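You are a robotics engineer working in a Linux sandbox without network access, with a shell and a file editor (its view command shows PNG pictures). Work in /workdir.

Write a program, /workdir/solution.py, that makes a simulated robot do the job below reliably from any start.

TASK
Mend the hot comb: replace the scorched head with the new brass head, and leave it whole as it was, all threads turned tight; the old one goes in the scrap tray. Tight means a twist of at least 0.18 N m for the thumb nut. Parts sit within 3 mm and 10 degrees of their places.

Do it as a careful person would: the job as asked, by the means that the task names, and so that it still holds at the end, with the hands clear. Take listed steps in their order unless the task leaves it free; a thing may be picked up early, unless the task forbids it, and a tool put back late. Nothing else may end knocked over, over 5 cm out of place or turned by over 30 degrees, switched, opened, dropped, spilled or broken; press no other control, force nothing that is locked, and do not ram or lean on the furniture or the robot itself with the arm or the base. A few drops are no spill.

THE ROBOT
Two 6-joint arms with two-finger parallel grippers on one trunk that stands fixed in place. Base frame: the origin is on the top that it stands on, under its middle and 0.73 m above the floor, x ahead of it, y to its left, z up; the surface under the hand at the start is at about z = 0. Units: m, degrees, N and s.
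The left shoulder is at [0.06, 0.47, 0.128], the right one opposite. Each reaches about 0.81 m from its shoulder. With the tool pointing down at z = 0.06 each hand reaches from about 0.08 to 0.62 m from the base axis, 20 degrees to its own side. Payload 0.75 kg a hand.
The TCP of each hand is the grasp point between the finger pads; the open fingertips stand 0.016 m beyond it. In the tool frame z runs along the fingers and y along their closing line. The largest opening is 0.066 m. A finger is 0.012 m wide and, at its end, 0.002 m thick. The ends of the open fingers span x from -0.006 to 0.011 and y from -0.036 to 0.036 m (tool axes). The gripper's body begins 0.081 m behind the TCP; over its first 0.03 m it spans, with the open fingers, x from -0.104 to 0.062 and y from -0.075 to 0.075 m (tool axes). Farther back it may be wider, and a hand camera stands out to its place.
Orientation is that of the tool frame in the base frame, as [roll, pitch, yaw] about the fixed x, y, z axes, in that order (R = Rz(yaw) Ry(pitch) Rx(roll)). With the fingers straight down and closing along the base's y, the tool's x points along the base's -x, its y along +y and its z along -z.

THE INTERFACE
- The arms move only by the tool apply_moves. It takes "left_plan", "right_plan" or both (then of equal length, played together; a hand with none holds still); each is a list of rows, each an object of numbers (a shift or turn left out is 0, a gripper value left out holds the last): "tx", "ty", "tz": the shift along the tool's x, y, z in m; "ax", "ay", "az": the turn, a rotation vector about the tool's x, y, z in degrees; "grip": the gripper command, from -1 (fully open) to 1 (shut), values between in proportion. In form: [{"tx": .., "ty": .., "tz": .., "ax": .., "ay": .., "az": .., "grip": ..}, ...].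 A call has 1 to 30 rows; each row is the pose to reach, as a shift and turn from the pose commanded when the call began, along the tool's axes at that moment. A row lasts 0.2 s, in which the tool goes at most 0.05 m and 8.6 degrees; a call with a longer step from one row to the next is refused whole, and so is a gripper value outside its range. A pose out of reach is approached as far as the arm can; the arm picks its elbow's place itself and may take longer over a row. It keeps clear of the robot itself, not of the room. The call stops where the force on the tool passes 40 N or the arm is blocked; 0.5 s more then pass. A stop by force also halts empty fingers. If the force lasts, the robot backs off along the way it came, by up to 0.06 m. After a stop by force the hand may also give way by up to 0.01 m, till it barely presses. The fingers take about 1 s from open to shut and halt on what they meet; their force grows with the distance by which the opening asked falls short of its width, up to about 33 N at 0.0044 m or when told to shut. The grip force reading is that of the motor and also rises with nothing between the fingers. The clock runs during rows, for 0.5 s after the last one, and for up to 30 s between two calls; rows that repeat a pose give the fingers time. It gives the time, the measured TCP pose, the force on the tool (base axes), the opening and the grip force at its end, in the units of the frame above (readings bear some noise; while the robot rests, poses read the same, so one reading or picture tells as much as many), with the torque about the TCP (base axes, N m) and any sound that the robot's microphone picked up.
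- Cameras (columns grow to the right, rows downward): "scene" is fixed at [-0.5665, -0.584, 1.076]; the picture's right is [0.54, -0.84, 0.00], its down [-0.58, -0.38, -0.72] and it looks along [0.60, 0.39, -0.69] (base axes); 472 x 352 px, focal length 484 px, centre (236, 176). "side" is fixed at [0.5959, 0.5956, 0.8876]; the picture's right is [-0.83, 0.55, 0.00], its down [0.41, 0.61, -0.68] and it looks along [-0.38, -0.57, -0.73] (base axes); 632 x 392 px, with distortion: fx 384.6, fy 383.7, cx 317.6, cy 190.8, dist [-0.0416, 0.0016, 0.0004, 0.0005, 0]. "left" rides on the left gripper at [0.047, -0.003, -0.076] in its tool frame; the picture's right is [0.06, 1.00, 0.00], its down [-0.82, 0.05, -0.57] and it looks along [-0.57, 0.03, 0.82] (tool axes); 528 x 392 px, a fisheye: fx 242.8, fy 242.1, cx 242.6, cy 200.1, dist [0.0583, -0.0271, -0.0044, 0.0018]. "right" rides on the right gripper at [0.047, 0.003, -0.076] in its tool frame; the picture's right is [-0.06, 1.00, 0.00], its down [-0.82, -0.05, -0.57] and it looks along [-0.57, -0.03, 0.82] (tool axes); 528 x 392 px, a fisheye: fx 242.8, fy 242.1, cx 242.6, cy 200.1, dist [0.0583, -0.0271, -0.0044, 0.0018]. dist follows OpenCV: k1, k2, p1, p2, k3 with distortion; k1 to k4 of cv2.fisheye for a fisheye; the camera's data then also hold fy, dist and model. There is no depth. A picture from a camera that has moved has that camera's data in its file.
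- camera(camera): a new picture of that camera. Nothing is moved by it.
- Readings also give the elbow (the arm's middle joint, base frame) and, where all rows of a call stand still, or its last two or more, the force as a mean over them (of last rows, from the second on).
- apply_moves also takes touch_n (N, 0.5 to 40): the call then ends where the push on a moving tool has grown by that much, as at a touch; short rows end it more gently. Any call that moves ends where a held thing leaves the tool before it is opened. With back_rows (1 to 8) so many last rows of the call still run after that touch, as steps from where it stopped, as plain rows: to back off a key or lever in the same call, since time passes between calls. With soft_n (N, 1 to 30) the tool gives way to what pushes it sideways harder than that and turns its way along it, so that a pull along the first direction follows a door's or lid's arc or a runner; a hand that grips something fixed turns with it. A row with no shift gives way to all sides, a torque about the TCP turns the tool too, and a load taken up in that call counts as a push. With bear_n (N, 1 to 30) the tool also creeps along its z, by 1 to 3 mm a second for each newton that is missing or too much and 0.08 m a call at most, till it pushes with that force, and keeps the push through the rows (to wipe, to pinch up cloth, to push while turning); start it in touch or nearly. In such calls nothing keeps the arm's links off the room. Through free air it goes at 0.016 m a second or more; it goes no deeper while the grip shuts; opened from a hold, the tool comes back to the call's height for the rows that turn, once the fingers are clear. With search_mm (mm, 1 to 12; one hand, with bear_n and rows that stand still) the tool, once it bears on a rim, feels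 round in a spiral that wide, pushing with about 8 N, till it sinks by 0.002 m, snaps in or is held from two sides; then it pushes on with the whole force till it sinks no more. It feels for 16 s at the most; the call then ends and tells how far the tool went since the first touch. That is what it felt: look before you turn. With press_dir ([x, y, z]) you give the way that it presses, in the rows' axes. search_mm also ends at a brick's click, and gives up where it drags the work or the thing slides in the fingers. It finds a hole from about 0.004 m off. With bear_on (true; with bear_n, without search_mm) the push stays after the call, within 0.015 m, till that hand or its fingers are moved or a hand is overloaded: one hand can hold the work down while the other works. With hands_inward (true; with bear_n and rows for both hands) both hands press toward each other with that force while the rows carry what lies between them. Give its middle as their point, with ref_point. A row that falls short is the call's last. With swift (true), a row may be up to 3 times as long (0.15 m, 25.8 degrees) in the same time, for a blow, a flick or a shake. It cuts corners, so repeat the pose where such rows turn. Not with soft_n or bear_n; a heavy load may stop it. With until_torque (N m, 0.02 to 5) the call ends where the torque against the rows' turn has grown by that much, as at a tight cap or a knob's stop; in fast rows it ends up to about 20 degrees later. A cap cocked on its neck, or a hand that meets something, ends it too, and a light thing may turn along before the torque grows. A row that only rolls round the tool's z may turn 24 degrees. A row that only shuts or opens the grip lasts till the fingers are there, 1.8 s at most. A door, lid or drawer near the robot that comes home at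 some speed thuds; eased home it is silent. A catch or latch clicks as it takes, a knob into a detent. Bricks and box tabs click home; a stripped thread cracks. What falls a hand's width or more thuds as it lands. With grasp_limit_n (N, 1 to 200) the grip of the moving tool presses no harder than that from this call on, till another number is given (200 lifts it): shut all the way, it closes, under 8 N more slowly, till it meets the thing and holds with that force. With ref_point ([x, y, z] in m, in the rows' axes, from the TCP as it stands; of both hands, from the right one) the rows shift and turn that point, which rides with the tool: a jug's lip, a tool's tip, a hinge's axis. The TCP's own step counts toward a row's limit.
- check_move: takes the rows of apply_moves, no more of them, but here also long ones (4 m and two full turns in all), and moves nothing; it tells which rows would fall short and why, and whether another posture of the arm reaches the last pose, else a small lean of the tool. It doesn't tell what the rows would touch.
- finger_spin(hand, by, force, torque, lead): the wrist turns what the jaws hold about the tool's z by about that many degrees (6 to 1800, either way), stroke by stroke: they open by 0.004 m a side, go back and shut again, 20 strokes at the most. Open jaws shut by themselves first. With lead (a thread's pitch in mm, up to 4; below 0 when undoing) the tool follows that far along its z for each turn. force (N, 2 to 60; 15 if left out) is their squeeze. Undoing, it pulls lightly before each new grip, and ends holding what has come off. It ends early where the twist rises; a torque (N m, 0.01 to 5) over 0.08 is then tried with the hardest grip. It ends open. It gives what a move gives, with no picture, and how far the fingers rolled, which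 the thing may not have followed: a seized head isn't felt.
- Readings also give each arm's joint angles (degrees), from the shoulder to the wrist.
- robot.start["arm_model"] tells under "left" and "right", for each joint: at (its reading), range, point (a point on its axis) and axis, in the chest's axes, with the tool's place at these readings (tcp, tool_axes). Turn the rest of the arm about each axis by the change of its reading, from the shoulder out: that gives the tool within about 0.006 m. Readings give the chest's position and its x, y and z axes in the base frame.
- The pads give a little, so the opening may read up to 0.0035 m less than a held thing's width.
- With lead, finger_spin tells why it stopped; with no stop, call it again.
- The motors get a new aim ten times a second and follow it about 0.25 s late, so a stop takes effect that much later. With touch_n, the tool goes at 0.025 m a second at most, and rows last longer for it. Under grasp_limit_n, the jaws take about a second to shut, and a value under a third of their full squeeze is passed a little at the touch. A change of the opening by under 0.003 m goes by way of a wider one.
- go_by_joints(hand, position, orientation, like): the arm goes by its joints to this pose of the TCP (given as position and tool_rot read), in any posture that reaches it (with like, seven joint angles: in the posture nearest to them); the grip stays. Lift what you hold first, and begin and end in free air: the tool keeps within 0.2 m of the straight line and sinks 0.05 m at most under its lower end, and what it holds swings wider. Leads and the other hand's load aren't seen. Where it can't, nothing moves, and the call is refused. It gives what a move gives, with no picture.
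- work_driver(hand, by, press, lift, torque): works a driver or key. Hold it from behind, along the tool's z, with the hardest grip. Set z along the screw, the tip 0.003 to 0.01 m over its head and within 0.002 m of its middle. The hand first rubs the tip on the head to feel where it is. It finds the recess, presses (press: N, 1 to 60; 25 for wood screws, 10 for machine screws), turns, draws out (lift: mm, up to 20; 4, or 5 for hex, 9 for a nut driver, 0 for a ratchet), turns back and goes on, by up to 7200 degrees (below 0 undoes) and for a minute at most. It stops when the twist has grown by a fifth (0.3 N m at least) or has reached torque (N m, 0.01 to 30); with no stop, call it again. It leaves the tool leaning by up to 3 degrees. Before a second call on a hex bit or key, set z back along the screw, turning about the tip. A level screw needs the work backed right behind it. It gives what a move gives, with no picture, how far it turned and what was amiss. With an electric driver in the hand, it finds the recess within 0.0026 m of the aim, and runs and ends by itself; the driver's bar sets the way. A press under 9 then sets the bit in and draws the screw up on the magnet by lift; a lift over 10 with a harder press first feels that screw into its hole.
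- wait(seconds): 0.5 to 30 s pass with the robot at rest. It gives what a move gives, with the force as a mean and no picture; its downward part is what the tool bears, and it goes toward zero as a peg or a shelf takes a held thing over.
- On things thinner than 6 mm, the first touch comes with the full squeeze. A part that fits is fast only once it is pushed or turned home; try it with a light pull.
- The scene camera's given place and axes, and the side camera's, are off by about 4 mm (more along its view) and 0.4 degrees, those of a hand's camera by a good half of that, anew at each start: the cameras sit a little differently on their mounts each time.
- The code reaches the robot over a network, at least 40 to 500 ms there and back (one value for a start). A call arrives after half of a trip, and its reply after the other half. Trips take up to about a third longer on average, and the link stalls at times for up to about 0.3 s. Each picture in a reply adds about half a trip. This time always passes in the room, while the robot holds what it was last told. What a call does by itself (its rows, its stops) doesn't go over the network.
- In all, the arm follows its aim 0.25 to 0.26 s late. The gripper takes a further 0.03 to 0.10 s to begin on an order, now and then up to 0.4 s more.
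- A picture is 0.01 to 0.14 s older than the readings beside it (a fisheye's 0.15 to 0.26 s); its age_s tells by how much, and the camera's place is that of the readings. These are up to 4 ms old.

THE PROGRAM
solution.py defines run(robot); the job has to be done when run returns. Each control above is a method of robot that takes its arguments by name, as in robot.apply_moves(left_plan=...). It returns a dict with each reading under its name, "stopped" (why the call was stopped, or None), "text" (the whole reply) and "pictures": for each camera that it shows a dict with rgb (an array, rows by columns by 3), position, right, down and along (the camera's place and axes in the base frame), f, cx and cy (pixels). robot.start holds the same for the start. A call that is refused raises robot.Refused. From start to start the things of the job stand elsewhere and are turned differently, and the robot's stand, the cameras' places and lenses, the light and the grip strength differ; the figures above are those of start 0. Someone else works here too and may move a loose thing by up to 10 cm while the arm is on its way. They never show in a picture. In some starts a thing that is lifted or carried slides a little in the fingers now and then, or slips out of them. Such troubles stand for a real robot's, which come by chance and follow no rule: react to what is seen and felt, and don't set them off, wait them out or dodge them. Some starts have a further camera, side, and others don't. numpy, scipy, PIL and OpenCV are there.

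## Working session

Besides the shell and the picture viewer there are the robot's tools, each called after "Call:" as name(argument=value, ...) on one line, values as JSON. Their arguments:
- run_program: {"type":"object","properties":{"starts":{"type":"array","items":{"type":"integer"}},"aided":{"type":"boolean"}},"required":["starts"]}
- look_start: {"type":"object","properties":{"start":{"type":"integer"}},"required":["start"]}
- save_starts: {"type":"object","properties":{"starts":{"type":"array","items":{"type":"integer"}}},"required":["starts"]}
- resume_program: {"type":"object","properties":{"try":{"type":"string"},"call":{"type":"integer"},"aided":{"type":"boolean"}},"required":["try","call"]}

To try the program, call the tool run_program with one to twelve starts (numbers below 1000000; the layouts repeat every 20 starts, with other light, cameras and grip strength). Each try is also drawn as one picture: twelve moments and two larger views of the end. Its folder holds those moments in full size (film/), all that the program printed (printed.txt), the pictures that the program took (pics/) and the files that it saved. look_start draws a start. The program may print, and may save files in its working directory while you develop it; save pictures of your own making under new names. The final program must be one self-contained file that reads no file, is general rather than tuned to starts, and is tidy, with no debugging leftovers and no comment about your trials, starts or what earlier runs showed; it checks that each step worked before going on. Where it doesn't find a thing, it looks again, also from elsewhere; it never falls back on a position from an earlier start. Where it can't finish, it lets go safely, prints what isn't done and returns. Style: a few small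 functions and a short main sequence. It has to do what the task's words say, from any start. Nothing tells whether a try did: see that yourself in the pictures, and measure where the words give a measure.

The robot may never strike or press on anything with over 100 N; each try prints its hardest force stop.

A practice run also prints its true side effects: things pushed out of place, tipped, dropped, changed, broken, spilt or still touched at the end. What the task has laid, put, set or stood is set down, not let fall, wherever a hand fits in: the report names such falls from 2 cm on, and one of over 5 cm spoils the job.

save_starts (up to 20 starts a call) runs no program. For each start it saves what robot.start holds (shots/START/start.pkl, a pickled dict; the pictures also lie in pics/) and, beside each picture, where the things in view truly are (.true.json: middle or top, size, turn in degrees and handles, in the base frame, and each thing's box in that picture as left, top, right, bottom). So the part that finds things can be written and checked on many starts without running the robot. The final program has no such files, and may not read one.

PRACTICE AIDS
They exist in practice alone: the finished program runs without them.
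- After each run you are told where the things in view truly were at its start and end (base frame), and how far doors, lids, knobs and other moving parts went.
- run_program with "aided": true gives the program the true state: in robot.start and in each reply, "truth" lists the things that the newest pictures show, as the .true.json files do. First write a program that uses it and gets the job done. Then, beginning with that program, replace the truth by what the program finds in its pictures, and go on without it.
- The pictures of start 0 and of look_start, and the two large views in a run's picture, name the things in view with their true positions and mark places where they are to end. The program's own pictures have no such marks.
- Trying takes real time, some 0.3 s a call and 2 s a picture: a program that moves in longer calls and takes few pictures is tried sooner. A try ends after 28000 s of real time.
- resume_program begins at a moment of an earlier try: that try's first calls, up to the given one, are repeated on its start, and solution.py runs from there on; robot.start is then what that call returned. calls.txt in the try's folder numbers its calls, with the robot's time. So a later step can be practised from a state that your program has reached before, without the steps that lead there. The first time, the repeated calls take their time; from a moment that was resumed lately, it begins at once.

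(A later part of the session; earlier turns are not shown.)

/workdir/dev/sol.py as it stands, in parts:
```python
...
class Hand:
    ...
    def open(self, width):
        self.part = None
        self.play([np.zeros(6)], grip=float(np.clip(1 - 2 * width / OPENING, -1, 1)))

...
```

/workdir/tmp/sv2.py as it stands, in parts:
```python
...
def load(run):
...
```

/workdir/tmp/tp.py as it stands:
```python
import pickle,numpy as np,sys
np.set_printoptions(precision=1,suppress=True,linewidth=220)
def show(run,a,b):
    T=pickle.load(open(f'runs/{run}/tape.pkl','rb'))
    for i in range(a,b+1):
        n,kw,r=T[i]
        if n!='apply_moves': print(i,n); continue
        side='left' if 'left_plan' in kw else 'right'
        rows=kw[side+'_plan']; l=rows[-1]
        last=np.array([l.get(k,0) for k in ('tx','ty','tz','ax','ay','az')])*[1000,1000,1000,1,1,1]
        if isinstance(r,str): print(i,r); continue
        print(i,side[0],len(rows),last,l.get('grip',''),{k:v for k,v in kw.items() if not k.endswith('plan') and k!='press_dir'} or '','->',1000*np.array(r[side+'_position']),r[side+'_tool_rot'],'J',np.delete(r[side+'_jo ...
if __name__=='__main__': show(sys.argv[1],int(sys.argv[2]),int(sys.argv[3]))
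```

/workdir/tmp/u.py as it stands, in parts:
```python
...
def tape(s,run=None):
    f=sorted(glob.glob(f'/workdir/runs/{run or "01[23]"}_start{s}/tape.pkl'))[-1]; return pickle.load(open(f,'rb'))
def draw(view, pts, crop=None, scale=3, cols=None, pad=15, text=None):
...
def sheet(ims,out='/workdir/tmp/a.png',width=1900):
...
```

Call:
run_program(starts=[160,161,162,163,164,165,166,168,169,175,176,179], aided=true)

```text
start 160: the program ran to its end; ended at 315 s after 153 calls; force stops 1, the hardest at 47 N; side effects: hc guard is still touched; picture: runs/025_start160/film.png
truly, at the start (base frame, m): brass head middle [0.076, -0.257, 0.007], turned -7.0 degrees; heat guard middle [0.173, -0.027, 0.213], turned -100.0 degrees; thumb nut middle [0.175, -0.015, 0.229], turned -100.0 degrees; scorched head middle [0.173, -0.028, 0.171], turned -100.0 degrees; scrap top [0.23, 0.23, 0.004], turned -100.0 degrees; black hair swatch middle [0.191, 0.41, 0.009], turned 176.0 degrees; leaflet middle [0.422, 0.185, 0.133], turned -105.0 degrees; scrap tray middle [0.23, 0.23, 0.013], turned -100.0 degrees
truly, at the end (base frame, m): brass head middle [0.076, -0.257, 0.007], turned -7.0 degrees; heat guard middle [0.045, 0.164, 0.072], turned -153.0 degrees; thumb nut middle [0.206, -0.222, 0.01], turned -95.0 degrees; scorched head middle [0.173, -0.028, 0.171], turned -100.0 degrees; scrap top [0.23, 0.23, 0.004], turned -100.0 degrees; scrap tray middle [0.23, 0.23, 0.013], turned -100.0 degrees; black hair swatch middle [0.191, 0.41, 0.009], turned 176.0 degrees; peg block middle [0.079, -0.14, 0.017], turned -121.0 degrees; leaflet middle [0.422, 0.185, 0.133], turned -105.0 degrees
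2 (left hand): the force on the tool passed its limit at 47 N (the readings are from after the stop); the commanded pose is now th
[138] MISHAP ('there is no way to put the heat guard down',) 
[140] MISHAP ('there is no way to put the heat guard down',) 
[141] MISHAP ('there is no way to put the heat guard down',) 
[142] MISHAP ('there is no way to put the heat guard down',) 
[143] MISHAP ('there is no way to put the heat guard down',) 
[144] MISHAP ('there is no way to put the heat guard down',) 
[145] MISHAP ('there is no way to put the heat guard down',) 
[146] MISHAP ('there is no way to put the heat guard down',) 
[147] MISHAP ('there is no way to put the heat guard down',) 
[148] MISHAP ('there is no way to put the heat guard down',) 
[149] MISHAP ('there is no way to put the heat guard down',) 
[150] MISHAP ('there is no way to put the heat guard down',) 
[151] MISHAP ('there is no way to put the heat guard down',) 
[152] MISHAP ('there is no way to put the heat guard down',) 
[153] MISHAP ('there is no way to put the heat guard down',) 
Not done: take off the heat guard; put the scorched head in the tray; fit the brass head; fit the heat guard; fit and tighten the thumb nut

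start 161: the program ran to its end; ended at 653 s after 358 calls; force stops 0; side effects: none; picture: runs/025_start161/film.png
truly, at the start (base frame, m): brass head middle [0.174, 0.033, 0.036], turned 121.0 degrees; heat guard middle [0.138, -0.063, 0.213], turned -100.0 degrees; thumb nut middle [0.14, -0.05, 0.229], turned -100.0 degrees; scorched head middle [0.138, -0.063, 0.171], turned -100.0 degrees; scrap top [0.195, 0.194, 0.004], turned -100.0 degrees; black hair swatch middle [0.156, 0.374, 0.009], turned 176.0 degrees; leaflet middle [0.429, 0.19, 0.133], turned -82.0 degrees; scrap tray middle [0.195, 0.194, 0.013], turned -100.0 degrees; peg block middle [0.106, -0.237, 0.017], turned -100.0 degrees
truly, at the end (base frame, m): brass head middle [0.138, -0.063, 0.171], turned -100.0 degrees; heat guard middle [0.138, -0.062, 0.213], turned -101.0 degrees; thumb nut middle [0.14, -0.05, 0.229], turned 96.0 degrees; scorched head middle [0.196, 0.193, 0.04], turned -115.0 degrees; scrap top [0.195, 0.194, 0.004], turned -100.0 degrees; black hair swatch middle [0.156, 0.374, 0.009], turned 176.0 degrees; leaflet middle [0.429, 0.19, 0.133], turned -82.0 degrees; scrap tray middle [0.195, 0.194, 0.013], turned -100.0 degrees; peg block middle [0.106, -0.237, 0.017], turned -100.0 degrees
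The comb is mended.

start 162: the program ran to its end; ended at 790 s after 350 calls; force stops 0; side effects: none; picture: runs/025_start162/film.png
truly, at the start (base frame, m): brass head middle [0.082, -0.077, 0.036], turned -106.0 degrees; heat guard middle [0.138, -0.133, 0.213], turned -100.0 degrees; thumb nut middle [0.14, -0.121, 0.229], turned -100.0 degrees; scorched head middle [0.138, -0.134, 0.171], turned -100.0 degrees; scrap top [0.195, 0.124, 0.004], turned -100.0 degrees; black hair swatch middle [0.156, 0.304, 0.009], turned 176.0 degrees; peg block middle [0.106, -0.307, 0.017], turned -100.0 degrees; leaflet middle [0.443, 0.12, 0.133], turned -112.0 degrees
truly, at the end (base frame, m): brass head middle [0.138, -0.134, 0.171], turned -99.0 degrees; heat guard middle [0.138, -0.132, 0.213], turned -101.0 degrees; thumb nut middle [0.14, -0.121, 0.229], turned 167.0 degrees; scorched head middle [0.193, 0.13, 0.04], turned -55.0 degrees; scrap top [0.195, 0.124, 0.004], turned -100.0 degrees; black hair swatch middle [0.156, 0.304, 0.009], turned 176.0 degrees; peg block middle [0.106, -0.307, 0.017], turned -100.0 degrees; leaflet middle [0.443, 0.12, 0.133], turned -112.0 degrees
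The comb is mended.

start 163: the program ran to its end; ended at 650 s after 350 calls; force stops 0; side effects: none; picture: runs/025_start163/film.png
truly, at the start (base frame, m): brass head middle [0.212, 0.109, 0.036], turned 168.0 degrees; heat guard middle [0.138, 0.079, 0.213], turned -100.0 degrees; thumb nut middle [0.14, 0.091, 0.229], turned -100.0 degrees; scorched head middle [0.138, 0.078, 0.171], turned -100.0 degrees; scrap top [0.194, 0.336, 0.004], turned -100.0 degrees; leaflet middle [0.363, 0.337, 0.133], turned -90.0 degrees; scrap tray middle [0.194, 0.336, 0.013], turned -100.0 degrees; black hair swatch middle [0.156, 0.516, 0.009], turned 176.0 degrees
truly, at the end (base frame, m): brass head middle [0.138, 0.078, 0.171], turned -100.0 degrees; heat guard middle [0.138, 0.079, 0.213], turned -100.0 degrees; thumb nut middle [0.14, 0.092, 0.229], turned 169.0 degrees; scorched head middle [0.196, 0.341, 0.04], turned 37.0 degrees; scrap top [0.194, 0.336, 0.004], turned -100.0 degrees; leaflet middle [0.363, 0.337, 0.133], turned -90.0 degrees; scrap tray middle [0.194, 0.336, 0.013], turned -100.0 degrees
The comb is mended.

start 164: the program ran to its end; ended at 777 s after 394 calls; force stops 0; side effects: none; picture: runs/025_start164/film.png
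truly, at the start (base frame, m): brass head middle [0.294, -0.08, 0.036], turned 100.0 degrees; heat guard middle [0.244, -0.027, 0.213], turned -100.0 degrees; thumb nut middle [0.246, -0.015, 0.229], turned -100.0 degrees; scorched head middle [0.244, -0.028, 0.171], turned -100.0 degrees; scrap top [0.301, 0.23, 0.004], turned -100.0 degrees; black hair swatch middle [0.262, 0.41, 0.009], turned 176.0 degrees; scrap tray middle [0.301, 0.23, 0.013], turned -100.0 degrees; leaflet middle [0.529, 0.211, 0.133], turned -89.0 degrees; peg block middle [0.212, -0.201, 0.017], turned -100.0 degrees
truly, at the end (base frame, m): brass head middle [0.244, -0.028, 0.171], turned -100.0 degrees; heat guard middle [0.244, -0.026, 0.213], turned -100.0 degrees; thumb nut middle [0.246, -0.015, 0.229], turned 116.0 degrees; scorched head middle [0.305, 0.234, 0.04], turned -25.0 degrees; scrap top [0.301, 0.23, 0.004], turned -100.0 degrees; black hair swatch middle [0.262, 0.41, 0.009], turned 176.0 degrees; scrap tray middle [0.301, 0.23, 0.013], turned -100.0 degrees; leaflet middle [0.529, 0.211, 0.133], turned -89.0 degrees; peg block middle [0.212, -0.201, 0.017], turned -100.0 degrees
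[147] MISHAP ('the scorched head has shifted in the fingers',) [0.25, 0.28, 0.84]
The comb is mended.

start 165: the program ran to its end; ended at 1396 s after 600 calls; force stops 0; side effects: none; picture: runs/025_start165/film.png
truly, at the start (base frame, m): brass head middle [0.3, -0.158, 0.007], turned 165.0 degrees; heat guard middle [0.244, -0.098, 0.213], turned -100.0 degrees; thumb nut middle [0.246, -0.085, 0.229], turned -100.0 degrees; scorched head middle [0.244, -0.099, 0.171], turned -100.0 degrees; scrap top [0.301, 0.159, 0.004], turned -100.0 degrees; black hair swatch middle [0.262, 0.339, 0.009], turned 176.0 degrees; peg block middle [0.212, -0.272, 0.017], turned -100.0 degrees; scrap tray middle [0.301, 0.159, 0.013], turned -100.0 degrees; leaflet middle [0.499, 0.143, 0.133], turned -104.0 degrees
truly, at the end (base frame, m): brass head middle [0.393, -0.169, 0.023], turned 96.0 degrees; heat guard middle [0.337, -0.35, 0.006], turned -90.0 degrees; thumb nut middle [0.072, -0.158, 0.01], turned -155.0 degrees; scorched head middle [0.303, 0.155, 0.04], turned -55.0 degrees; scrap top [0.301, 0.159, 0.004], turned -100.0 degrees; black hair swatch middle [0.262, 0.339, 0.009], turned 176.0 degrees; peg block middle [0.212, -0.272, 0.017], turned -100.0 degrees; leaflet middle [0.481, 0.144, 0.133], turned -109.0 degrees; scrap tray middle [0.301, 0.159, 0.013], turned -100.0 degrees
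[153] MISHAP ('the scorched head has shifted in the fingers',) [0.27, 0.31, 0.82]
[261] MISHAP ('the brass head slipped out of the fingers',) 
[324] MISHAP ('the brass head slipped out of the fingers',) 
[397] MISHAP ('the brass head could not be made out',) 
[408] MISHAP ('the fingers missed the brass head',) 
[448] MISHAP ('the fingers missed the brass head',) 
[500] MISHAP ('the brass head could not be made out',) 
[551] MISHAP ('the brass head could not be made out',) 
[594] MISHAP ('the fingers missed the brass head',) 
Not done: fit the brass head; fit the heat guard; fit and tighten the thumb nut

start 166: the program ran to its end; ended at 870 s after 476 calls; force stops 0; side effects: none; picture: runs/025_start166/film.png
truly, at the start (base frame, m): brass head middle [0.362, -0.064, 0.036], turned 76.0 degrees; heat guard middle [0.314, -0.027, 0.213], turned -100.0 degrees; thumb nut middle [0.317, -0.015, 0.229], turned -100.0 degrees; scorched head middle [0.314, -0.028, 0.171], turned -100.0 degrees; scrap top [0.372, 0.23, 0.004], turned -100.0 degrees; black hair swatch middle [0.333, 0.41, 0.009], turned 176.0 degrees; scrap tray middle [0.372, 0.23, 0.013], turned -100.0 degrees; peg block middle [0.283, -0.201, 0.017], turned -100.0 degrees
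truly, at the end (base frame, m): brass head middle [0.316, -0.028, 0.171], turned -95.0 degrees; heat guard middle [0.316, -0.027, 0.213], turned -95.0 degrees; thumb nut middle [0.317, -0.015, 0.229], turned -92.0 degrees; scorched head middle [0.377, 0.226, 0.04], turned -70.0 degrees; scrap top [0.372, 0.23, 0.004], turned -100.0 degrees; black hair swatch middle [0.333, 0.41, 0.009], turned 176.0 degrees; scrap tray middle [0.372, 0.23, 0.013], turned -100.0 degrees; peg block middle [0.283, -0.201, 0.017], turned -100.0 degrees
[392] MISHAP ('the thumb nut is not tight yet',) 
The comb is mended.

start 168: the program ran to its end; ended at 757 s after 363 calls; force stops 0; side effects: none; picture: runs/025_start168/film.png
truly, at the start (base frame, m): brass head middle [0.197, -0.087, 0.036], turned -121.0 degrees; heat guard middle [0.138, -0.133, 0.213], turned -100.0 degrees; thumb nut middle [0.14, -0.121, 0.229], turned -100.0 degrees; scorched head middle [0.138, -0.134, 0.171], turned -100.0 degrees; scrap top [0.195, 0.124, 0.004], turned -100.0 degrees; black hair swatch middle [0.156, 0.304, 0.009], turned 176.0 degrees; peg block middle [0.106, -0.307, 0.017], turned -100.0 degrees
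truly, at the end (base frame, m): brass head middle [0.138, -0.134, 0.171], turned -100.0 degrees; heat guard middle [0.137, -0.133, 0.213], turned -101.0 degrees; thumb nut middle [0.14, -0.121, 0.229], turned -141.0 degrees; scorched head middle [0.198, 0.131, 0.04], turned -56.0 degrees; scrap top [0.195, 0.124, 0.004], turned -100.0 degrees; black hair swatch middle [0.156, 0.304, 0.009], turned 176.0 degrees; peg block middle [0.106, -0.307, 0.017], turned -100.0 degrees
The comb is mended.

start 169: the program ran to its end; ended at 738 s after 409 calls; force stops 0; side effects: none; picture: runs/025_start169/film.png
truly, at the start (base frame, m): brass head middle [0.482, -0.144, 0.007], turned -129.0 degrees; heat guard middle [0.314, 0.043, 0.213], turned -100.0 degrees; thumb nut middle [0.317, 0.056, 0.229], turned -100.0 degrees; scorched head middle [0.314, 0.043, 0.171], turned -100.0 degrees; scrap top [0.372, 0.3, 0.004], turned -100.0 degrees; black hair swatch middle [0.333, 0.48, 0.009], turned 176.0 degrees; scrap tray middle [0.372, 0.3, 0.013], turned -100.0 degrees; leaflet middle [0.574, 0.263, 0.133], turned -93.0 degrees
truly, at the end (base frame, m): brass head middle [0.315, 0.043, 0.171], turned -99.0 degrees; heat guard middle [0.315, 0.044, 0.213], turned -99.0 degrees; thumb nut middle [0.317, 0.056, 0.229], turned 162.0 degrees; scorched head middle [0.375, 0.299, 0.04], turned -70.0 degrees; scrap top [0.372, 0.3, 0.004], turned -100.0 degrees; black hair swatch middle [0.333, 0.48, 0.009], turned 176.0 degrees; scrap tray middle [0.372, 0.3, 0.013], turned -100.0 degrees; leaflet middle [0.574, 0.263, 0.133], turned -93.0 degrees
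The comb is mended.

start 175: the program ran to its end; ended at 885 s after 391 calls; force stops 0; side effects: none; picture: runs/025_start175/film.png
truly, at the start (base frame, m): brass head middle [0.099, -0.092, 0.036], turned -27.0 degrees; heat guard middle [0.173, -0.098, 0.213], turned -100.0 degrees; thumb nut middle [0.175, -0.085, 0.229], turned -100.0 degrees; scorched head middle [0.173, -0.099, 0.171], turned -100.0 degrees; scrap top [0.23, 0.159, 0.004], turned -100.0 degrees; black hair swatch middle [0.191, 0.339, 0.009], turned 176.0 degrees; peg block middle [0.141, -0.272, 0.017], turned -100.0 degrees; leaflet middle [0.451, 0.136, 0.133], turned -89.0 degrees; scrap tray middle [0.23, 0.159, 0.013], turned -100.0 degrees
truly, at the end (base frame, m): brass head middle [0.172, -0.099, 0.171], turned -101.0 degrees; heat guard middle [0.173, -0.097, 0.213], turned -101.0 degrees; thumb nut middle [0.175, -0.085, 0.229], turned 96.0 degrees; scorched head middle [0.235, 0.157, 0.04], turned -25.0 degrees; scrap top [0.23, 0.159, 0.004], turned -100.0 degrees; black hair swatch middle [0.191, 0.339, 0.009], turned 176.0 degrees; leaflet middle [0.451, 0.136, 0.133], turned -89.0 degrees; peg block middle [0.141, -0.272, 0.017], turned -100.0 degrees
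The comb is mended.

start 176: the program ran to its end; ended at 751 s after 396 calls; force stops 0; side effects: none; picture: runs/025_start176/film.png
truly, at the start (base frame, m): brass head middle [0.126, -0.01, 0.023], turned -119.0 degrees; heat guard middle [0.208, 0.008, 0.213], turned -100.0 degrees; thumb nut middle [0.211, 0.021, 0.229], turned -100.0 degrees; scorched head middle [0.208, 0.007, 0.171], turned -100.0 degrees; scrap top [0.265, 0.265, 0.004], turned -100.0 degrees; leaflet middle [0.487, 0.251, 0.133], turned -107.0 degrees; scrap tray middle [0.265, 0.265, 0.013], turned -100.0 degrees; black hair swatch middle [0.227, 0.445, 0.009], turned 176.0 degrees
truly, at the end (base frame, m): brass head middle [0.208, 0.008, 0.171], turned -100.0 degrees; heat guard middle [0.209, 0.009, 0.213], turned -101.0 degrees; thumb nut middle [0.211, 0.021, 0.229], turned 160.0 degrees; scorched head middle [0.267, 0.261, 0.04], turned -100.0 degrees; scrap top [0.265, 0.265, 0.004], turned -100.0 degrees; leaflet middle [0.487, 0.251, 0.133], turned -107.0 degrees; scrap tray middle [0.265, 0.265, 0.013], turned -100.0 degrees
The comb is mended.

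start 179: the program ran to its end; ended at 958 s after 516 calls; force stops 0; side effects: none; picture: runs/025_start179/film.png
truly, at the start (base frame, m): brass head middle [0.138, -0.131, 0.007], turned 40.0 degrees; heat guard middle [0.314, -0.098, 0.213], turned -100.0 degrees; thumb nut middle [0.317, -0.085, 0.229], turned -100.0 degrees; scorched head middle [0.314, -0.098, 0.171], turned -100.0 degrees; scrap top [0.371, 0.159, 0.004], turned -100.0 degrees; black hair swatch middle [0.333, 0.339, 0.009], turned 176.0 degrees; peg block middle [0.212, -0.235, 0.017], turned -72.0 degrees; scrap tray middle [0.371, 0.159, 0.013], turned -100.0 degrees
truly, at the end (base frame, m): brass head middle [0.315, -0.099, 0.171], turned -100.0 degrees; heat guard middle [0.316, -0.098, 0.213], turned -95.0 degrees; thumb nut middle [0.317, -0.085, 0.229], turned 27.0 degrees; scorched head middle [0.374, 0.159, 0.04], turned -11.0 degrees; scrap top [0.371, 0.159, 0.004], turned -100.0 degrees; black hair swatch middle [0.333, 0.339, 0.009], turned 176.0 degrees; peg block middle [0.212, -0.235, 0.017], turned -72.0 degrees
[212] MISHAP ('the brass head slipped out of the fingers',) 
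The comb is mended.
```

```bash
cd /workdir; grep -nE "PLAN|MISHAP|find|load" runs/025_start160/log.txt | cut -c1-260 | head -24; python tmp/tp.py 025_start160 128 139 | cut -c1-330
```

```text
1:[23] find comb 8 True [206.1 -11.7  -0. ] [206.1 -11.7  14.6] truth [175 -15 229] y-100.0 t0
2:[23] find brass head 8 True [  84.5 -218.1    9.2] [  91.3 -255.8    6.5] truth [  76 -257    7] y-7.0 t90
3:[23] find scrap tray 8 True [258.3 233.8  -0.2] [258.3 233.8  12.3] truth [230 230  13] y-100.0 t0
43:     opt 4.9[85] PLAN thumb nut right w 26.0 pick [195.7 -13.7 246.7] lean 30 hd 78 goal [ 220. -220.    0.] lean 30 hd 120 direct
48:[98]   load 0.54/0.64/0.65 slip [-2.6 -0.   1.3  0.1 -0.8  0.4] in comb [ -2.6  -2.  251.9  -0.2   0.3  -0.1] mid [194.8  -8.4 262.1] truth [175 -15 263] y-136.0 t0
49:[101]   load 0.62/0.62/0.61 slip [-2.6  0.1  1.   0.1 -0.  -0.3] in comb [198.1  68.6  35.9   1.5   0.1  43. ] mid [ 223.2 -218.1   45. ] truth [ 208 -221   46] y-94.0 t1
53:     opt 5.1[110] PLAN heat guard left w 26.5 pick [196.1  -7.9 226.9] lean 30 hd -102 goal [ 70. 170.   0.] lean 30 hd -150 direct
58:[127]   load 0.47/0.84/0.85 slip [-1.2 -0.1 -7.  -1.1 -1.  -2.2] in comb [ -4.1  -0.3 257.8  -0.4  -0.2   2.5] mid [192.5 -18.5 264.1] truth [173 -27 259] y-100.0 t0
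59:[130]   load 0.88/0.87/0.88 slip [-1.3 -0.1 -6.8 -1.5 -1.2 -3. ] in comb [-146.3 -160.4   34.     0.8   -1.8  -48. ] mid [ 55.8 160.4  41.2] truth [ 42 161  35] y-154.0 t3
60:[136] MISHAP ('stopped in row 2 (left hand): the force on the tool passed its limit at 47 N (the readings are from after the stop); the commanded pose is now the measured one',) 
63:[138] MISHAP ('there is no way to put the heat guard down',) 
66:[140] MISHAP ('there is no way to put the heat guard down',) 
69:[141] MISHAP ('there is no way to put the heat guard down',) 
72:[142] MISHAP ('there is no way to put the heat guard down',) 
75:[143] MISHAP ('there is no way to put the heat guard down',) 
78:[144] MISHAP ('there is no way to put the heat guard down',) 
81:[145] MISHAP ('there is no way to put the heat guard down',) 
84:[146] MISHAP ('there is no way to put the heat guard down',) 
87:[147] MISHAP ('there is no way to put the heat guard down',) 
90:[148] MISHAP ('there is no way to put the heat guard down',) 
93:[149] MISHAP ('there is no way to put the heat guard down',) 
96:[150] MISHAP ('there is no way to put the heat guard down',) 
99:[151] MISHAP ('there is no way to put the heat guard down',) 
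102:[152] MISHAP ('there is no way to put the heat guard down',) 
128 l 16 [ 126.4 -100.7   34.8   18.3    1.4   35.3]   -> [ 91.4  96.8 181.3] [-177.9, 31.2, 39.3] J [ 69.7  -2.8 108.   32.4  69.3 -81.9] F [3.0, -6.9, 1.1] w 0.0255 
129 l 8 [ 88.9 -70.2 109.9   3.3  -0.3   9.3]   -> [ 57.2 164.3  48.8] [178.1, 32.3, 27.1] J [  70.5   -1.1  135.9   44.9   48.  -113.6] F [1.3, 0.0, 2.7] w 0.0255 
130 camera
131 l 3 [11.2 -1.3 12.5  1.3  1.  -0.3]   -> [ 59.6 166.2  32.1] [179.5, 31.3, 27.4] J [  70.4    1.9  136.1   45.    46.5 -115.1] F [0.5, 0.0, 2.8] w 0.0255 
132 l 2 [ 4.  -0.5  4.6  0.1  0.1 -0.1]   -> [ 60.  167.   26.4] [179.5, 31.2, 27.2] J [  70.3    2.9  136.4   45.6   45.7 -116.5] F [-0.1, -0.6, 2.9] w 0.0255 
133 l 2 [ 2.9 -0.1  2.7 -0.   0.1 -0.2]   -> [ 60.4 166.9  24.6] [179.8, 31.3, 27.9] J [  70.1    3.2  136.5   46.1   45.5 -116.7] F [0.4, 3.2, 14.1] w 0.0255 
134 l 2 [ 3.4 -0.5  3.2  0.   0.2  0.4]   -> [ 60.9 166.9  24.5] [179.9, 31.8, 28.4] J [  69.7    3.3  136.7   46.9   45.5 -117.2] F [1.4, 12.1, 27.5] w 0.0256 
135 l 2 [ 2.6 -0.5  2.6 -0.   0.1 -0. ]   -> [ 61.4 166.9  24.4] [179.8, 32.2, 28.6] J [  69.4    3.3  136.9   47.5   45.5 -117.9] F [1.6, 12.8, 35.3] w 0.0256 
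136 l 2 [ 2.3 -0.6  2.6 -0.   0.1 -0. ]   -> [ 61.5 166.9  24.6] [179.8, 32.3, 28.7] J [  69.3    3.3  137.    47.7   45.6 -118. ] F [-1.7, 0.6, 0.4] w 0.0255 stopped in row 2 (left hand): the force on the tool passed its limit at 47 N (the readings are from after the stop); the commanded pose is now the mea
137 l 1 [0. 0. 0. 0. 0. 0.] 1.0  -> [ 61.4 166.9  24.7] [179.8, 32.4, 28.6] J [  69.3    3.3  136.9   47.7   45.7 -118.1] F [-0.3, 1.2, 0.7] w 0.0255 
138 l 13 [-34.7   0.5 -49.6   0.2  -0.9   0.2]   -> [ 57.8 167.8  79.8] [-179.0, 33.0, 29.1] J [  69.5   -5.   133.    41.    55.4 -106.7] F [-0.2, 0.1, -4.4] w 0.0255 
139 l 1 [0. 0. 0. 0. 0. 0.] 1.0  -> [ 57.9 167.6  80.1] [-179.1, 33.0, 29.1] J [  69.5   -5.   133.    41.    55.4 -106.8] F [-0.5, -0.3, -5.5] w 0.0255 
```

View /workdir/runs/025_start160/film.png

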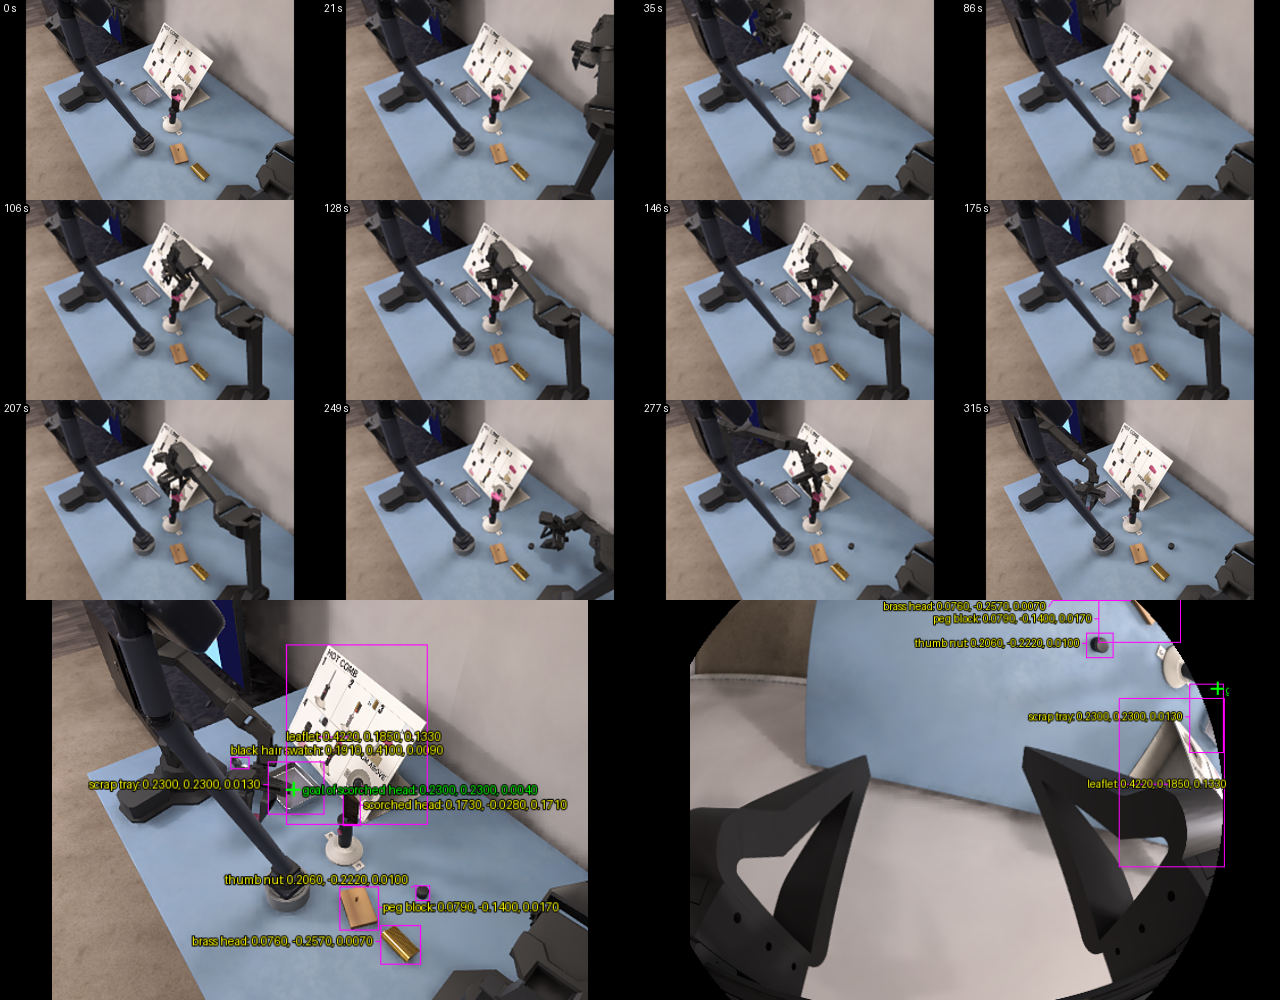

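```bash
cd /workdir; grep -E "PLAN|MISHAP|find|load|see brass|shut|approach" runs/025_start165/log.txt | awk -F'[][]' '{print}' | sed -n '/\[14[0-9]\]/,$p' | sed 's/     opt/ o/g; s/ dhand.*//' | cut -c1-250 | head -90
```

```text
[149]   approach [-0.6  0.5  0.4 -0.1 -0.  -0.3]  t 321.5 p [244.5 -79.5 167.8] w 42.9 F [-3.8, 9.1, -1.5] M [0.14, 0.2, -0.11]  
[150]   shut ()  t 322.7 p [244.6 -79.7 167.9] w 17.5 F [-5.1, 9.5, 0.3] M [-0.19, -0.12, 0.08]  
[153] MISHAP ('the scorched head has shifted in the fingers',) [0.27, 0.31, 0.82]
[154]   shut ()  t 329.5 p [242.2 -78.6 291. ] w 17.5 F [-4.7, 9.7, -7.3] M [-0.31, 0.01, 0.12]  
[182] find scorched head 2 True [ 134.4 -430.1    9.2] [  99.2 -415.     6.5] truth [119 150  36] y-45.0 t0
[182] find scorched head 0 False   truth [119 150  36] y-45.0 t0
[207] find scorched head 8 True [105.2 163.   -0.1] [114.7 153.6  35.9] truth [119 150  36] y-45.0 t0
 o 3.8[216] PLAN scorched head left w 18.5 pick [104.6 165.   33.5] lean 20 hd -44 goal [290.2 170.3   3.8] lean 20 hd -54 direct
[226]   approach [ 0.5  0.2  1.3 -0.2 -0.  -0.1]  t 520.1 p [104.1 165.4  32.1] w 42.6 F [-0.6, 1.0, 2.1] M [0.05, -0.01, 0.0]  
[227]   shut ()  t 521.4 p [104.3 165.5  32.1] w 17.5 F [-1.4, 0.1, 3.0] M [0.06, -0.03, 0.13]  
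[230]   load 0.81/0.81/0.81 slip [-0.4  0.1 -1.6  0.  -0.2 -0.2] in comb [-226.7 -181.3   31.1    0.5    1.3   56. ] mid [114.4 161.7  66.9] truth [119 156  66] y-44.0 t2
[232]   load 0.73/0.73/0.73 slip [-0.5  0.1 -1.5  0.1 -0.1 -0. ] in comb [-254.5   -1.9   93.9   -1.4   -0.5   45.8] mid [294.5 157.7 131.1] truth [298 152 129] y-55.0 t1
[234]   load 0.74/0.74/0.74 slip [-0.5  0.1 -1.5  0.  -0.1 -0. ] in comb [-255.9    7.5   39.2   -0.5   -0.9   45. ] mid [303.4 157.6  76.6] truth [307 153  73] y-55.0 t1
[238]   approach [-0.3 -0.3 -0.2  0.3 -0.1 -0.2]  t 541.9 p [291.2 172.3  43.1] w 17.5 F [1.3, -3.5, 3.0] M [0.22, 0.13, -0.05]  
 o inf o inf o 43.6 o inf o 16.2 o inf o inf[243] PLAN brass head right w 44.8 pick [ 299.7 -157.2   17.9] lean -30 hd -104 goal [ 430. -280.   72.] lean 60 hd -7 DETOUR
[248]   see brass head 0.88 |x| 0.7 at [ 305.5 -194.3    9.2] yaw 165.0
[251]   see brass head 0.85 |x| 1.2 at [ 305.3 -194.4    9.2] yaw 165.0
[255]   approach [-0.8  0.3 -0.8 -0.2 -0.3 -0. ]  t 571.6 p [ 301.9 -157.3   18.4] w 66.0 F [-6.0, -9.9, 9.4] M [0.05, 0.51, 0.25]  
[257]   shut ()  t 574.9 p [ 303.2 -155.5   19.1] w 44.6 F [-3.3, -3.7, 1.3] M [-0.03, 0.22, 0.06]  
[260]   load 0.63/0.65/0.49 slip [ 1.   0.6 -0.2 -0.4  1.6  0.9] in comb [100.6  78.2  38.9  74.8 -68.5 -82. ] mid [ 301.1 -157.2   36.9] truth [ 301 -162   37] y165.0 t91
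[261] MISHAP ('the brass head slipped out of the fingers',) 
[275] find brass head 2 True [ 394.8 -324.3    9.3] [ 408.9 -288.7    6.6] truth [ 408 -290    7] y138.0 t90
[282]   see brass head 0.78 |x| 0.4 at [ 395.4 -324.3    9.2] yaw 138.2
[282]   see brass head 0.77 |x| 0.7 at [ 395.5 -324.4    9.2] yaw 138.2
 o inf o 15.0 o 43.7 o inf o 17.0 o inf o inf[282] PLAN brass head right w 44.8 pick [ 409.7 -288.8   18. ] lean -30 hd 48 goal [ 430. -160.    0.] lean 60 hd 97 DETOUR
[285]   see brass head 0.84 |x| 0.5 at [ 395.5 -324.     9.2] yaw 138.2
[288]   see brass head 0.80 |x| 1.4 at [ 395.3 -324.1    9.2] yaw 138.3
[292]   approach [-0.4  0.3 -1.4  0.1 -0.2  0.2]  t 652.5 p [ 409.8 -287.3   19. ] w 65.7 F [9.3, 6.3, -1.9] M [-0.12, 0.17, -0.08]  
[294]   shut ()  t 656.0 p [ 408.3 -284.5   18.2] w 44.2 F [5.8, 5.6, 2.7] M [0.0, 0.34, -0.09]  
[297]   load 0.77/0.78/0.64 slip [ 2.  -0.7  0.2  0.5 -0.2  0.3] in comb [153.1 225.2  40.6 -39.7  93.3 -83.4] mid [ 405.7 -290.9   39. ] truth [ 404 -292   38] y138.0 t91
[300]   load 0.58/0.57/0.57 slip [ 3.  -0.2  2.8 -0.  -0.9  1.3] in comb [ 41.5 195.7  37.7  -1.2   0.7 -79.6] mid [ 416.1 -158.5   75. ] truth [ 415 -161   77] y-176.0 t2
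[304]   approach [ 1.2  1.1  1.4 -0.3  0.2  0.3]  t 674.1 p [ 417.5 -171.6   45.4] w 44.2 F [-3.1, -1.9, 1.4] M [0.2, 0.09, 0.07]  
[309]   see brass head 0.77 |x| 0.9 at [ 429.3 -160.2    0. ] yaw -177.5
 o 8.2[309] PLAN brass head right w 18.5 pick [ 426.6 -160.3   33.2] lean 30 hd 2 goal [243.3 -83.  135.2] lean 30 hd 80 direct
[313]   see brass head 0.73 |x| 0.7 at [ 428.8 -159.2   -0. ] yaw -176.6
[316]   see brass head 0.67 |x| 0.7 at [ 429.  -159.3   -0. ] yaw -176.5
[321]   approach [-1.8  2.  -0.2 -0.7 -0.6  0.1]  t 702.8 p [ 427.6 -157.3   34.2] w 42.2 F [1.2, 2.0, 2.7] M [-0.15, 0.1, -0.16]  
[322]   shut ()  t 704.0 p [ 428.3 -158.7   33.6] w 17.5 F [0.7, 1.8, 5.5] M [-0.25, 0.06, -0.16]  
[324] MISHAP ('the brass head slipped out of the fingers',) 
[338] find brass head 2 True [ 359.1 -169.7    9.2] [ 394.8 -165.7   22.6] truth [ 393 -169   23] y6.0 t90
[344]   see brass head 0.25 |x| 1.3 at [ 359.1 -169.7    9.2] yaw -173.6
[344]   see brass head 0.53 |x| 0.3 at [ 359.5 -170.6    9.2] yaw -78.9
 o 10.3[344] PLAN brass head right w 18.5 pick [ 400.9 -166.    17.1] lean -30 hd -174 goal [243.  -82.9 207.2] lean 60 hd 80 direct
[347]   see brass head 0.54 |x| 0.7 at [ 357.4 -169.8    9.2] yaw 32.7
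[350]   see brass head 0.36 |x| 0.6 at [ 357.4 -169.8    9.2] yaw 32.7
[354]   see brass head 0.58 |x| 0.8 at [ 359.1 -169.3    9.2] yaw -88.3
 o 10.7[354] PLAN brass head right w 18.5 pick [ 389.3 -166.2   17.1] lean -30 hd 6 goal [243.5 -82.7 135.3] lean 60 hd 80 direct
[359]   see brass head 0.60 |x| 1.4 at [ 359.1 -171.4    9.3] yaw -94.0
[362]   see brass head 0.35 |x| 1.0 at [ 359.1 -171.4    9.3] yaw -94.0
[366]   see brass head 0.61 |x| 1.2 at [ 356.9 -172.4    9.3] yaw -86.8
 o 12.1 o 18.8 o inf o 84.1 o 16.5 o inf o 84.1[366] PLAN brass head right w 18.5 pick [ 400.3 -167.7   18.9] lean 50 hd 6 goal [243.  -82.9 207.2] lean -40 hd -100 direct
[369]   see brass head 0.29 |x| 1.3 at [ 356.9 -172.4    9.2] yaw -173.8
[375] find brass head 2 True [ 428.8 -158.3    9.3] [ 392.9 -161.5   22.6] truth [ 393 -169   23] y6.0 t90
[381]   see brass head 0.25 |x| 1.5 at [ 428.8 -158.3    9.2] yaw 5.2
[381]   see brass head 0.51 |x| 1.2 at [ 430.1 -160.7    9.2] yaw -102.4
 o 12.6 o 16.5 o inf o 84.0 o 19.5 o inf o 84.0[381] PLAN brass head right w 18.5 pick [ 383.  -165.5   20.4] lean 30 hd -174 goal [243.  -82.9 207.2] lean -60 hd -100 direct
[384]   see brass head 0.26 |x| 2.5 at [ 430.1 -160.7    9.2] yaw 5.7
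[391] find brass head 2 True [ 357.8 -166.     9.3] [ 393.6 -162.2   22.6] truth [ 393 -169   23] y6.0 t90
[397]   see brass head 0.26 |x| 1.3 at [ 357.8 -166.     9.2] yaw -174.0
[397]   see brass head 0.50 |x| 0.3 at [ 358.5 -166.5    9.2] yaw -73.5
[397] MISHAP ('the brass head could not be made out',) 
 o 14.9 o 19.5 o inf o 86.1 o 17.1 o inf o 86.1[397] PLAN brass head right w 18.5 pick [ 372.1 -165.2   17.1] lean -30 hd -175 goal [243.1 -82.8 207.3] lean 60 hd 80 direct
[400]   see brass head 0.46 |x| 1.2 at [ 356.6 -166.5    9.3] yaw 90.7
[403]   see brass head 0.43 |x| 1.4 at [ 356.4 -167.1    9.3] yaw 108.2
[407]   approach [ 1.3 -0.1  0.8  0.1  0.1  0.5]  t 903.9 p [ 371.5 -165.8   17.1] w 42.9 F [-1.2, -1.2, 2.5] M [-0.03, 0.05, -0.1]  
[408]   shut ()  t 905.4 p [ 371.7 -166.1   16.8] w 11.6 F [-0.4, -1.3, 2.8] M [0.19, 0.07, 0.05]  
[408] MISHAP ('the fingers missed the brass head',) 
 o 15.7 o 19.2 o inf o 85.8 o 18.9 o inf o 85.8[411] PLAN brass head right w 18.5 pick [ 386.6 -164.7   17.2] lean -30 hd 5 goal [243.6 -82.7 135.3] lean 60 hd 80 direct
[415]   see brass head 0.61 |x| 2.0 at [ 356.6 -167.4    9.3] yaw -87.8
[418]   see brass head 0.35 |x| 1.4 at [ 356.6 -167.4    9.3] yaw -87.8
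[422]   see brass head 0.61 |x| 1.0 at [ 355.5 -168.1    9.3] yaw -81.4
 o 16.1 o 20.3 o inf o 86.0 o 18.5 o inf o 86.0[422] PLAN brass head right w 18.5 pick [ 372.9 -166.7   19.8] lean 40 hd 4 goal [243.1 -82.8 207.3] lean -50 hd -100 direct
[425]   see brass head 0.27 |x| 1.2 at [ 355.5 -168.1    9.2] yaw -175.6
[430] find brass head 2 True [ 427.7 -159.1    9.3] [ 391.7 -161.5   22.6] truth [ 393 -169   23] y96.0 t90
[437]   see brass head 0.26 |x| 1.4 at [ 427.7 -159.1    9.2] yaw 3.8
[437]   see brass head 0.50 |x| 1.3 at [ 427.7 -163.     9.3] yaw -42.7
 o 17.4 o 21.5 o inf o 86.6 o 20.2 o inf o 86.6[437] PLAN brass head right w 18.5 pick [ 397.4 -164.8   17.1] lean -30 hd -177 goal [243.6 -82.7 135.3] lean 60 hd 80 direct
[440]   see brass head 0.57 |x| 0.9 at [ 426.6 -160.6    9.2] yaw 65.0
[443]   see brass head 0.43 |x| 0.7 at [ 426.7 -160.7    9.2] yaw 99.1
[447]   approach [ 0.7 -0.5 -0.4  0.3 -0.3 -0.2]  t 998.7 p [ 396.8 -162.4   17.8] w 42.6 F [-5.0, -6.5, 1.6] M [0.03, -0.06, 0.06]  
[448]   shut ()  t 1000.0 p [ 397.6 -162.3   18. ] w 12.2 F [-2.2, -2.8, 1.5] M [-0.08, 0.07, -0.16]  
[448] MISHAP ('the fingers missed the brass head',) 
 o 18.3 o 22.5 o inf o 87.4 o 20.8 o inf o 87.4[451] PLAN brass head right w 18.5 pick [ 379.5 -164.2   20.4] lean 30 hd -176 goal [243.2 -82.7 207.3] lean -60 hd -100 direct
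[453]   see brass head 0.27 |x| 2.0 at [ 426.7 -160.7    9.2] yaw 4.3
[460] find brass head 2 True [ 357.5 -163.7    9.2] [ 393.5 -161.3   22.6] truth [ 393 -169   23] y-84.0 t90
[466]   see brass head 0.27 |x| 1.4 at [ 357.5 -163.7    9.2] yaw -176.2
[466]   see brass head 0.52 |x| 0.7 at [ 358.2 -165.5    9.2] yaw -80.4
 o 18.1 o 20.1 o inf o 88.0 o 23.7 o inf o 88.0[466] PLAN brass head right w 18.5 pick [ 416.5 -162.1   17.1] lean -30 hd 3 goal [243.7 -82.6 135.3] lean 60 hd 80 direct
[469]   see brass head 0.60 |x| 3.3 at [ 355.1 -165.7    9.3] yaw 96.8
[472]   see brass head 0.30 |x| 1.6 at [ 355.1 -165.7    9.3] yaw 96.8
```

View /workdir/runs/025_start165/film.png

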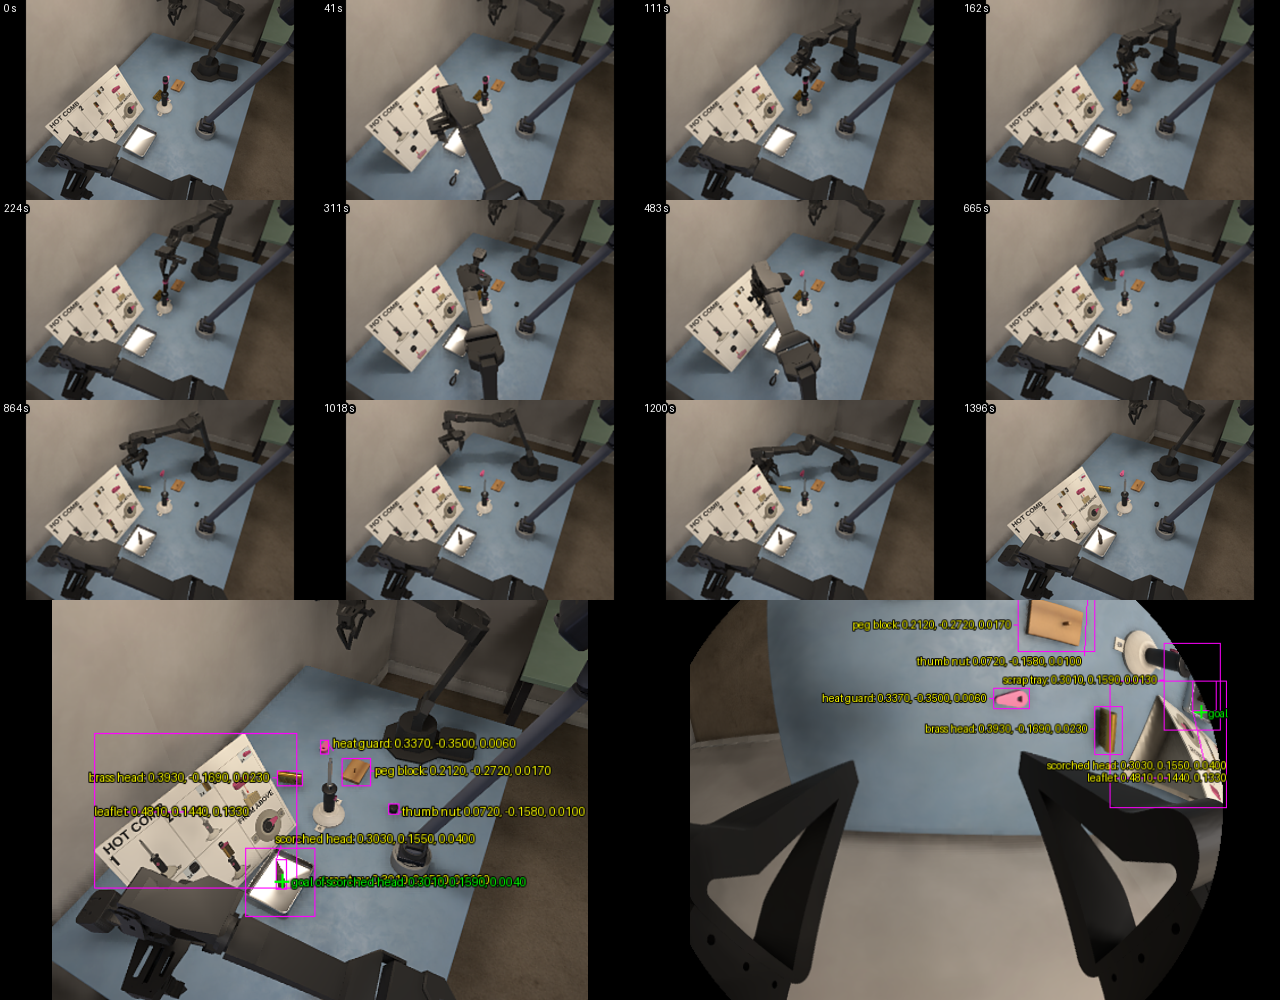

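```bash
cd /workdir; cat > tmp/v1.py <<'EOF'
import sys; sys.path.insert(0,'/workdir/tmp')
from u import *
T=pickle.load(open(f'/workdir/runs/{sys.argv[1]}/tape.pkl','rb')); ims=[]
for n in map(int,sys.argv[2:]):
    while T[n][0]!='camera': n-=1
    rgb=np.ascontiguousarray(T[n][2]['pictures'][T[n][1]['camera']]['rgb'],np.uint8)
    ims.append(draw(rgb,[],(60,40,460,392),1.15,text=str(n)))
sheet(ims)
EOF
python tmp/v1.py 025_start165 153 341 344 347 350 403 440 443; python - <<'EOF'
import pickle
T=pickle.load(open('/workdir/runs/025_start165/tape.pkl','rb')); last=None
for i,(n,kw,r) in enumerate(T):
    for t in (r.get('truth') or []) if not isinstance(r,str) else []:
        if t['name']=='leaflet' and (t['centre'],t['yaw'])!=last: last=(t['centre'],t['yaw']); print(i,last)
EOF
grep -E "^\[1(4[0-9]|5[0-9]|6[0-9])\]" runs/025_start164/log.txt | cut -c1-200 | head -20
```

```text
0 ([0.499, 0.143, 0.133], -104.0)
477 ([0.496, 0.143, 0.133], -105.0)
527 ([0.481, 0.144, 0.133], -109.0)
[143]   approach [-0.5  0.5 -0.1 -0.2  0.   0.1]  t 306.6 p [250.9 -10.6 168.4] w 42.9 F [0.0, -0.1, 1.5] M [0.17, 0.11, -0.1]  
[144]   shut ()  t 307.9 p [249.1 -11.1 168.4] w 17.5 F [-0.4, 2.2, 1.8] M [0.01, 0.02, 0.02]  
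[147] MISHAP ('the scorched head has shifted in the fingers',) [0.25, 0.28, 0.84]
[148]   shut ()  t 314.3 p [251.3 -11.5 284.1] w 17.5 F [-0.8, 0.2, -5.7] M [-0.19, -0.05, 0.1]  
[149]   press (4,) {'rows': 8} t 316.6 p [250.8 -11.9 264.7] w 17.5 F [6.5, -7.3, 4.7] M [0.27, 0.01, -0.1]  
[150]   press (4,) {'rows': 8} t 318.8 p [250.  -11.4 257.2] w 17.5 F [7.5, -7.7, 4.4] M [0.14, -0.02, -0.13]  
[158]   see comb 0.53 |x| 0.8 at [250.2 -14.3   0.4] yaw -100.9 dhand [-1.   1.5  1.1  0.2  0.2 -0.1]
[158]   on rod scorched head 134.4059462012641 col 0.69 truth [244 -28 171] y-100.0 t0
[164]   see comb 0.72 |x| 1.4 at [250.1 -14.5   0.5] yaw -101.0 dhand [-0.5 -0.7 -0.7 -0.3 -0.  -0.2]
[167]   see comb 0.70 |x| 1.3 at [250.2 -14.6   0.5] yaw -101.0 dhand [ 0.4 -0.1  0.4 -0.   0.  -0.2]
```

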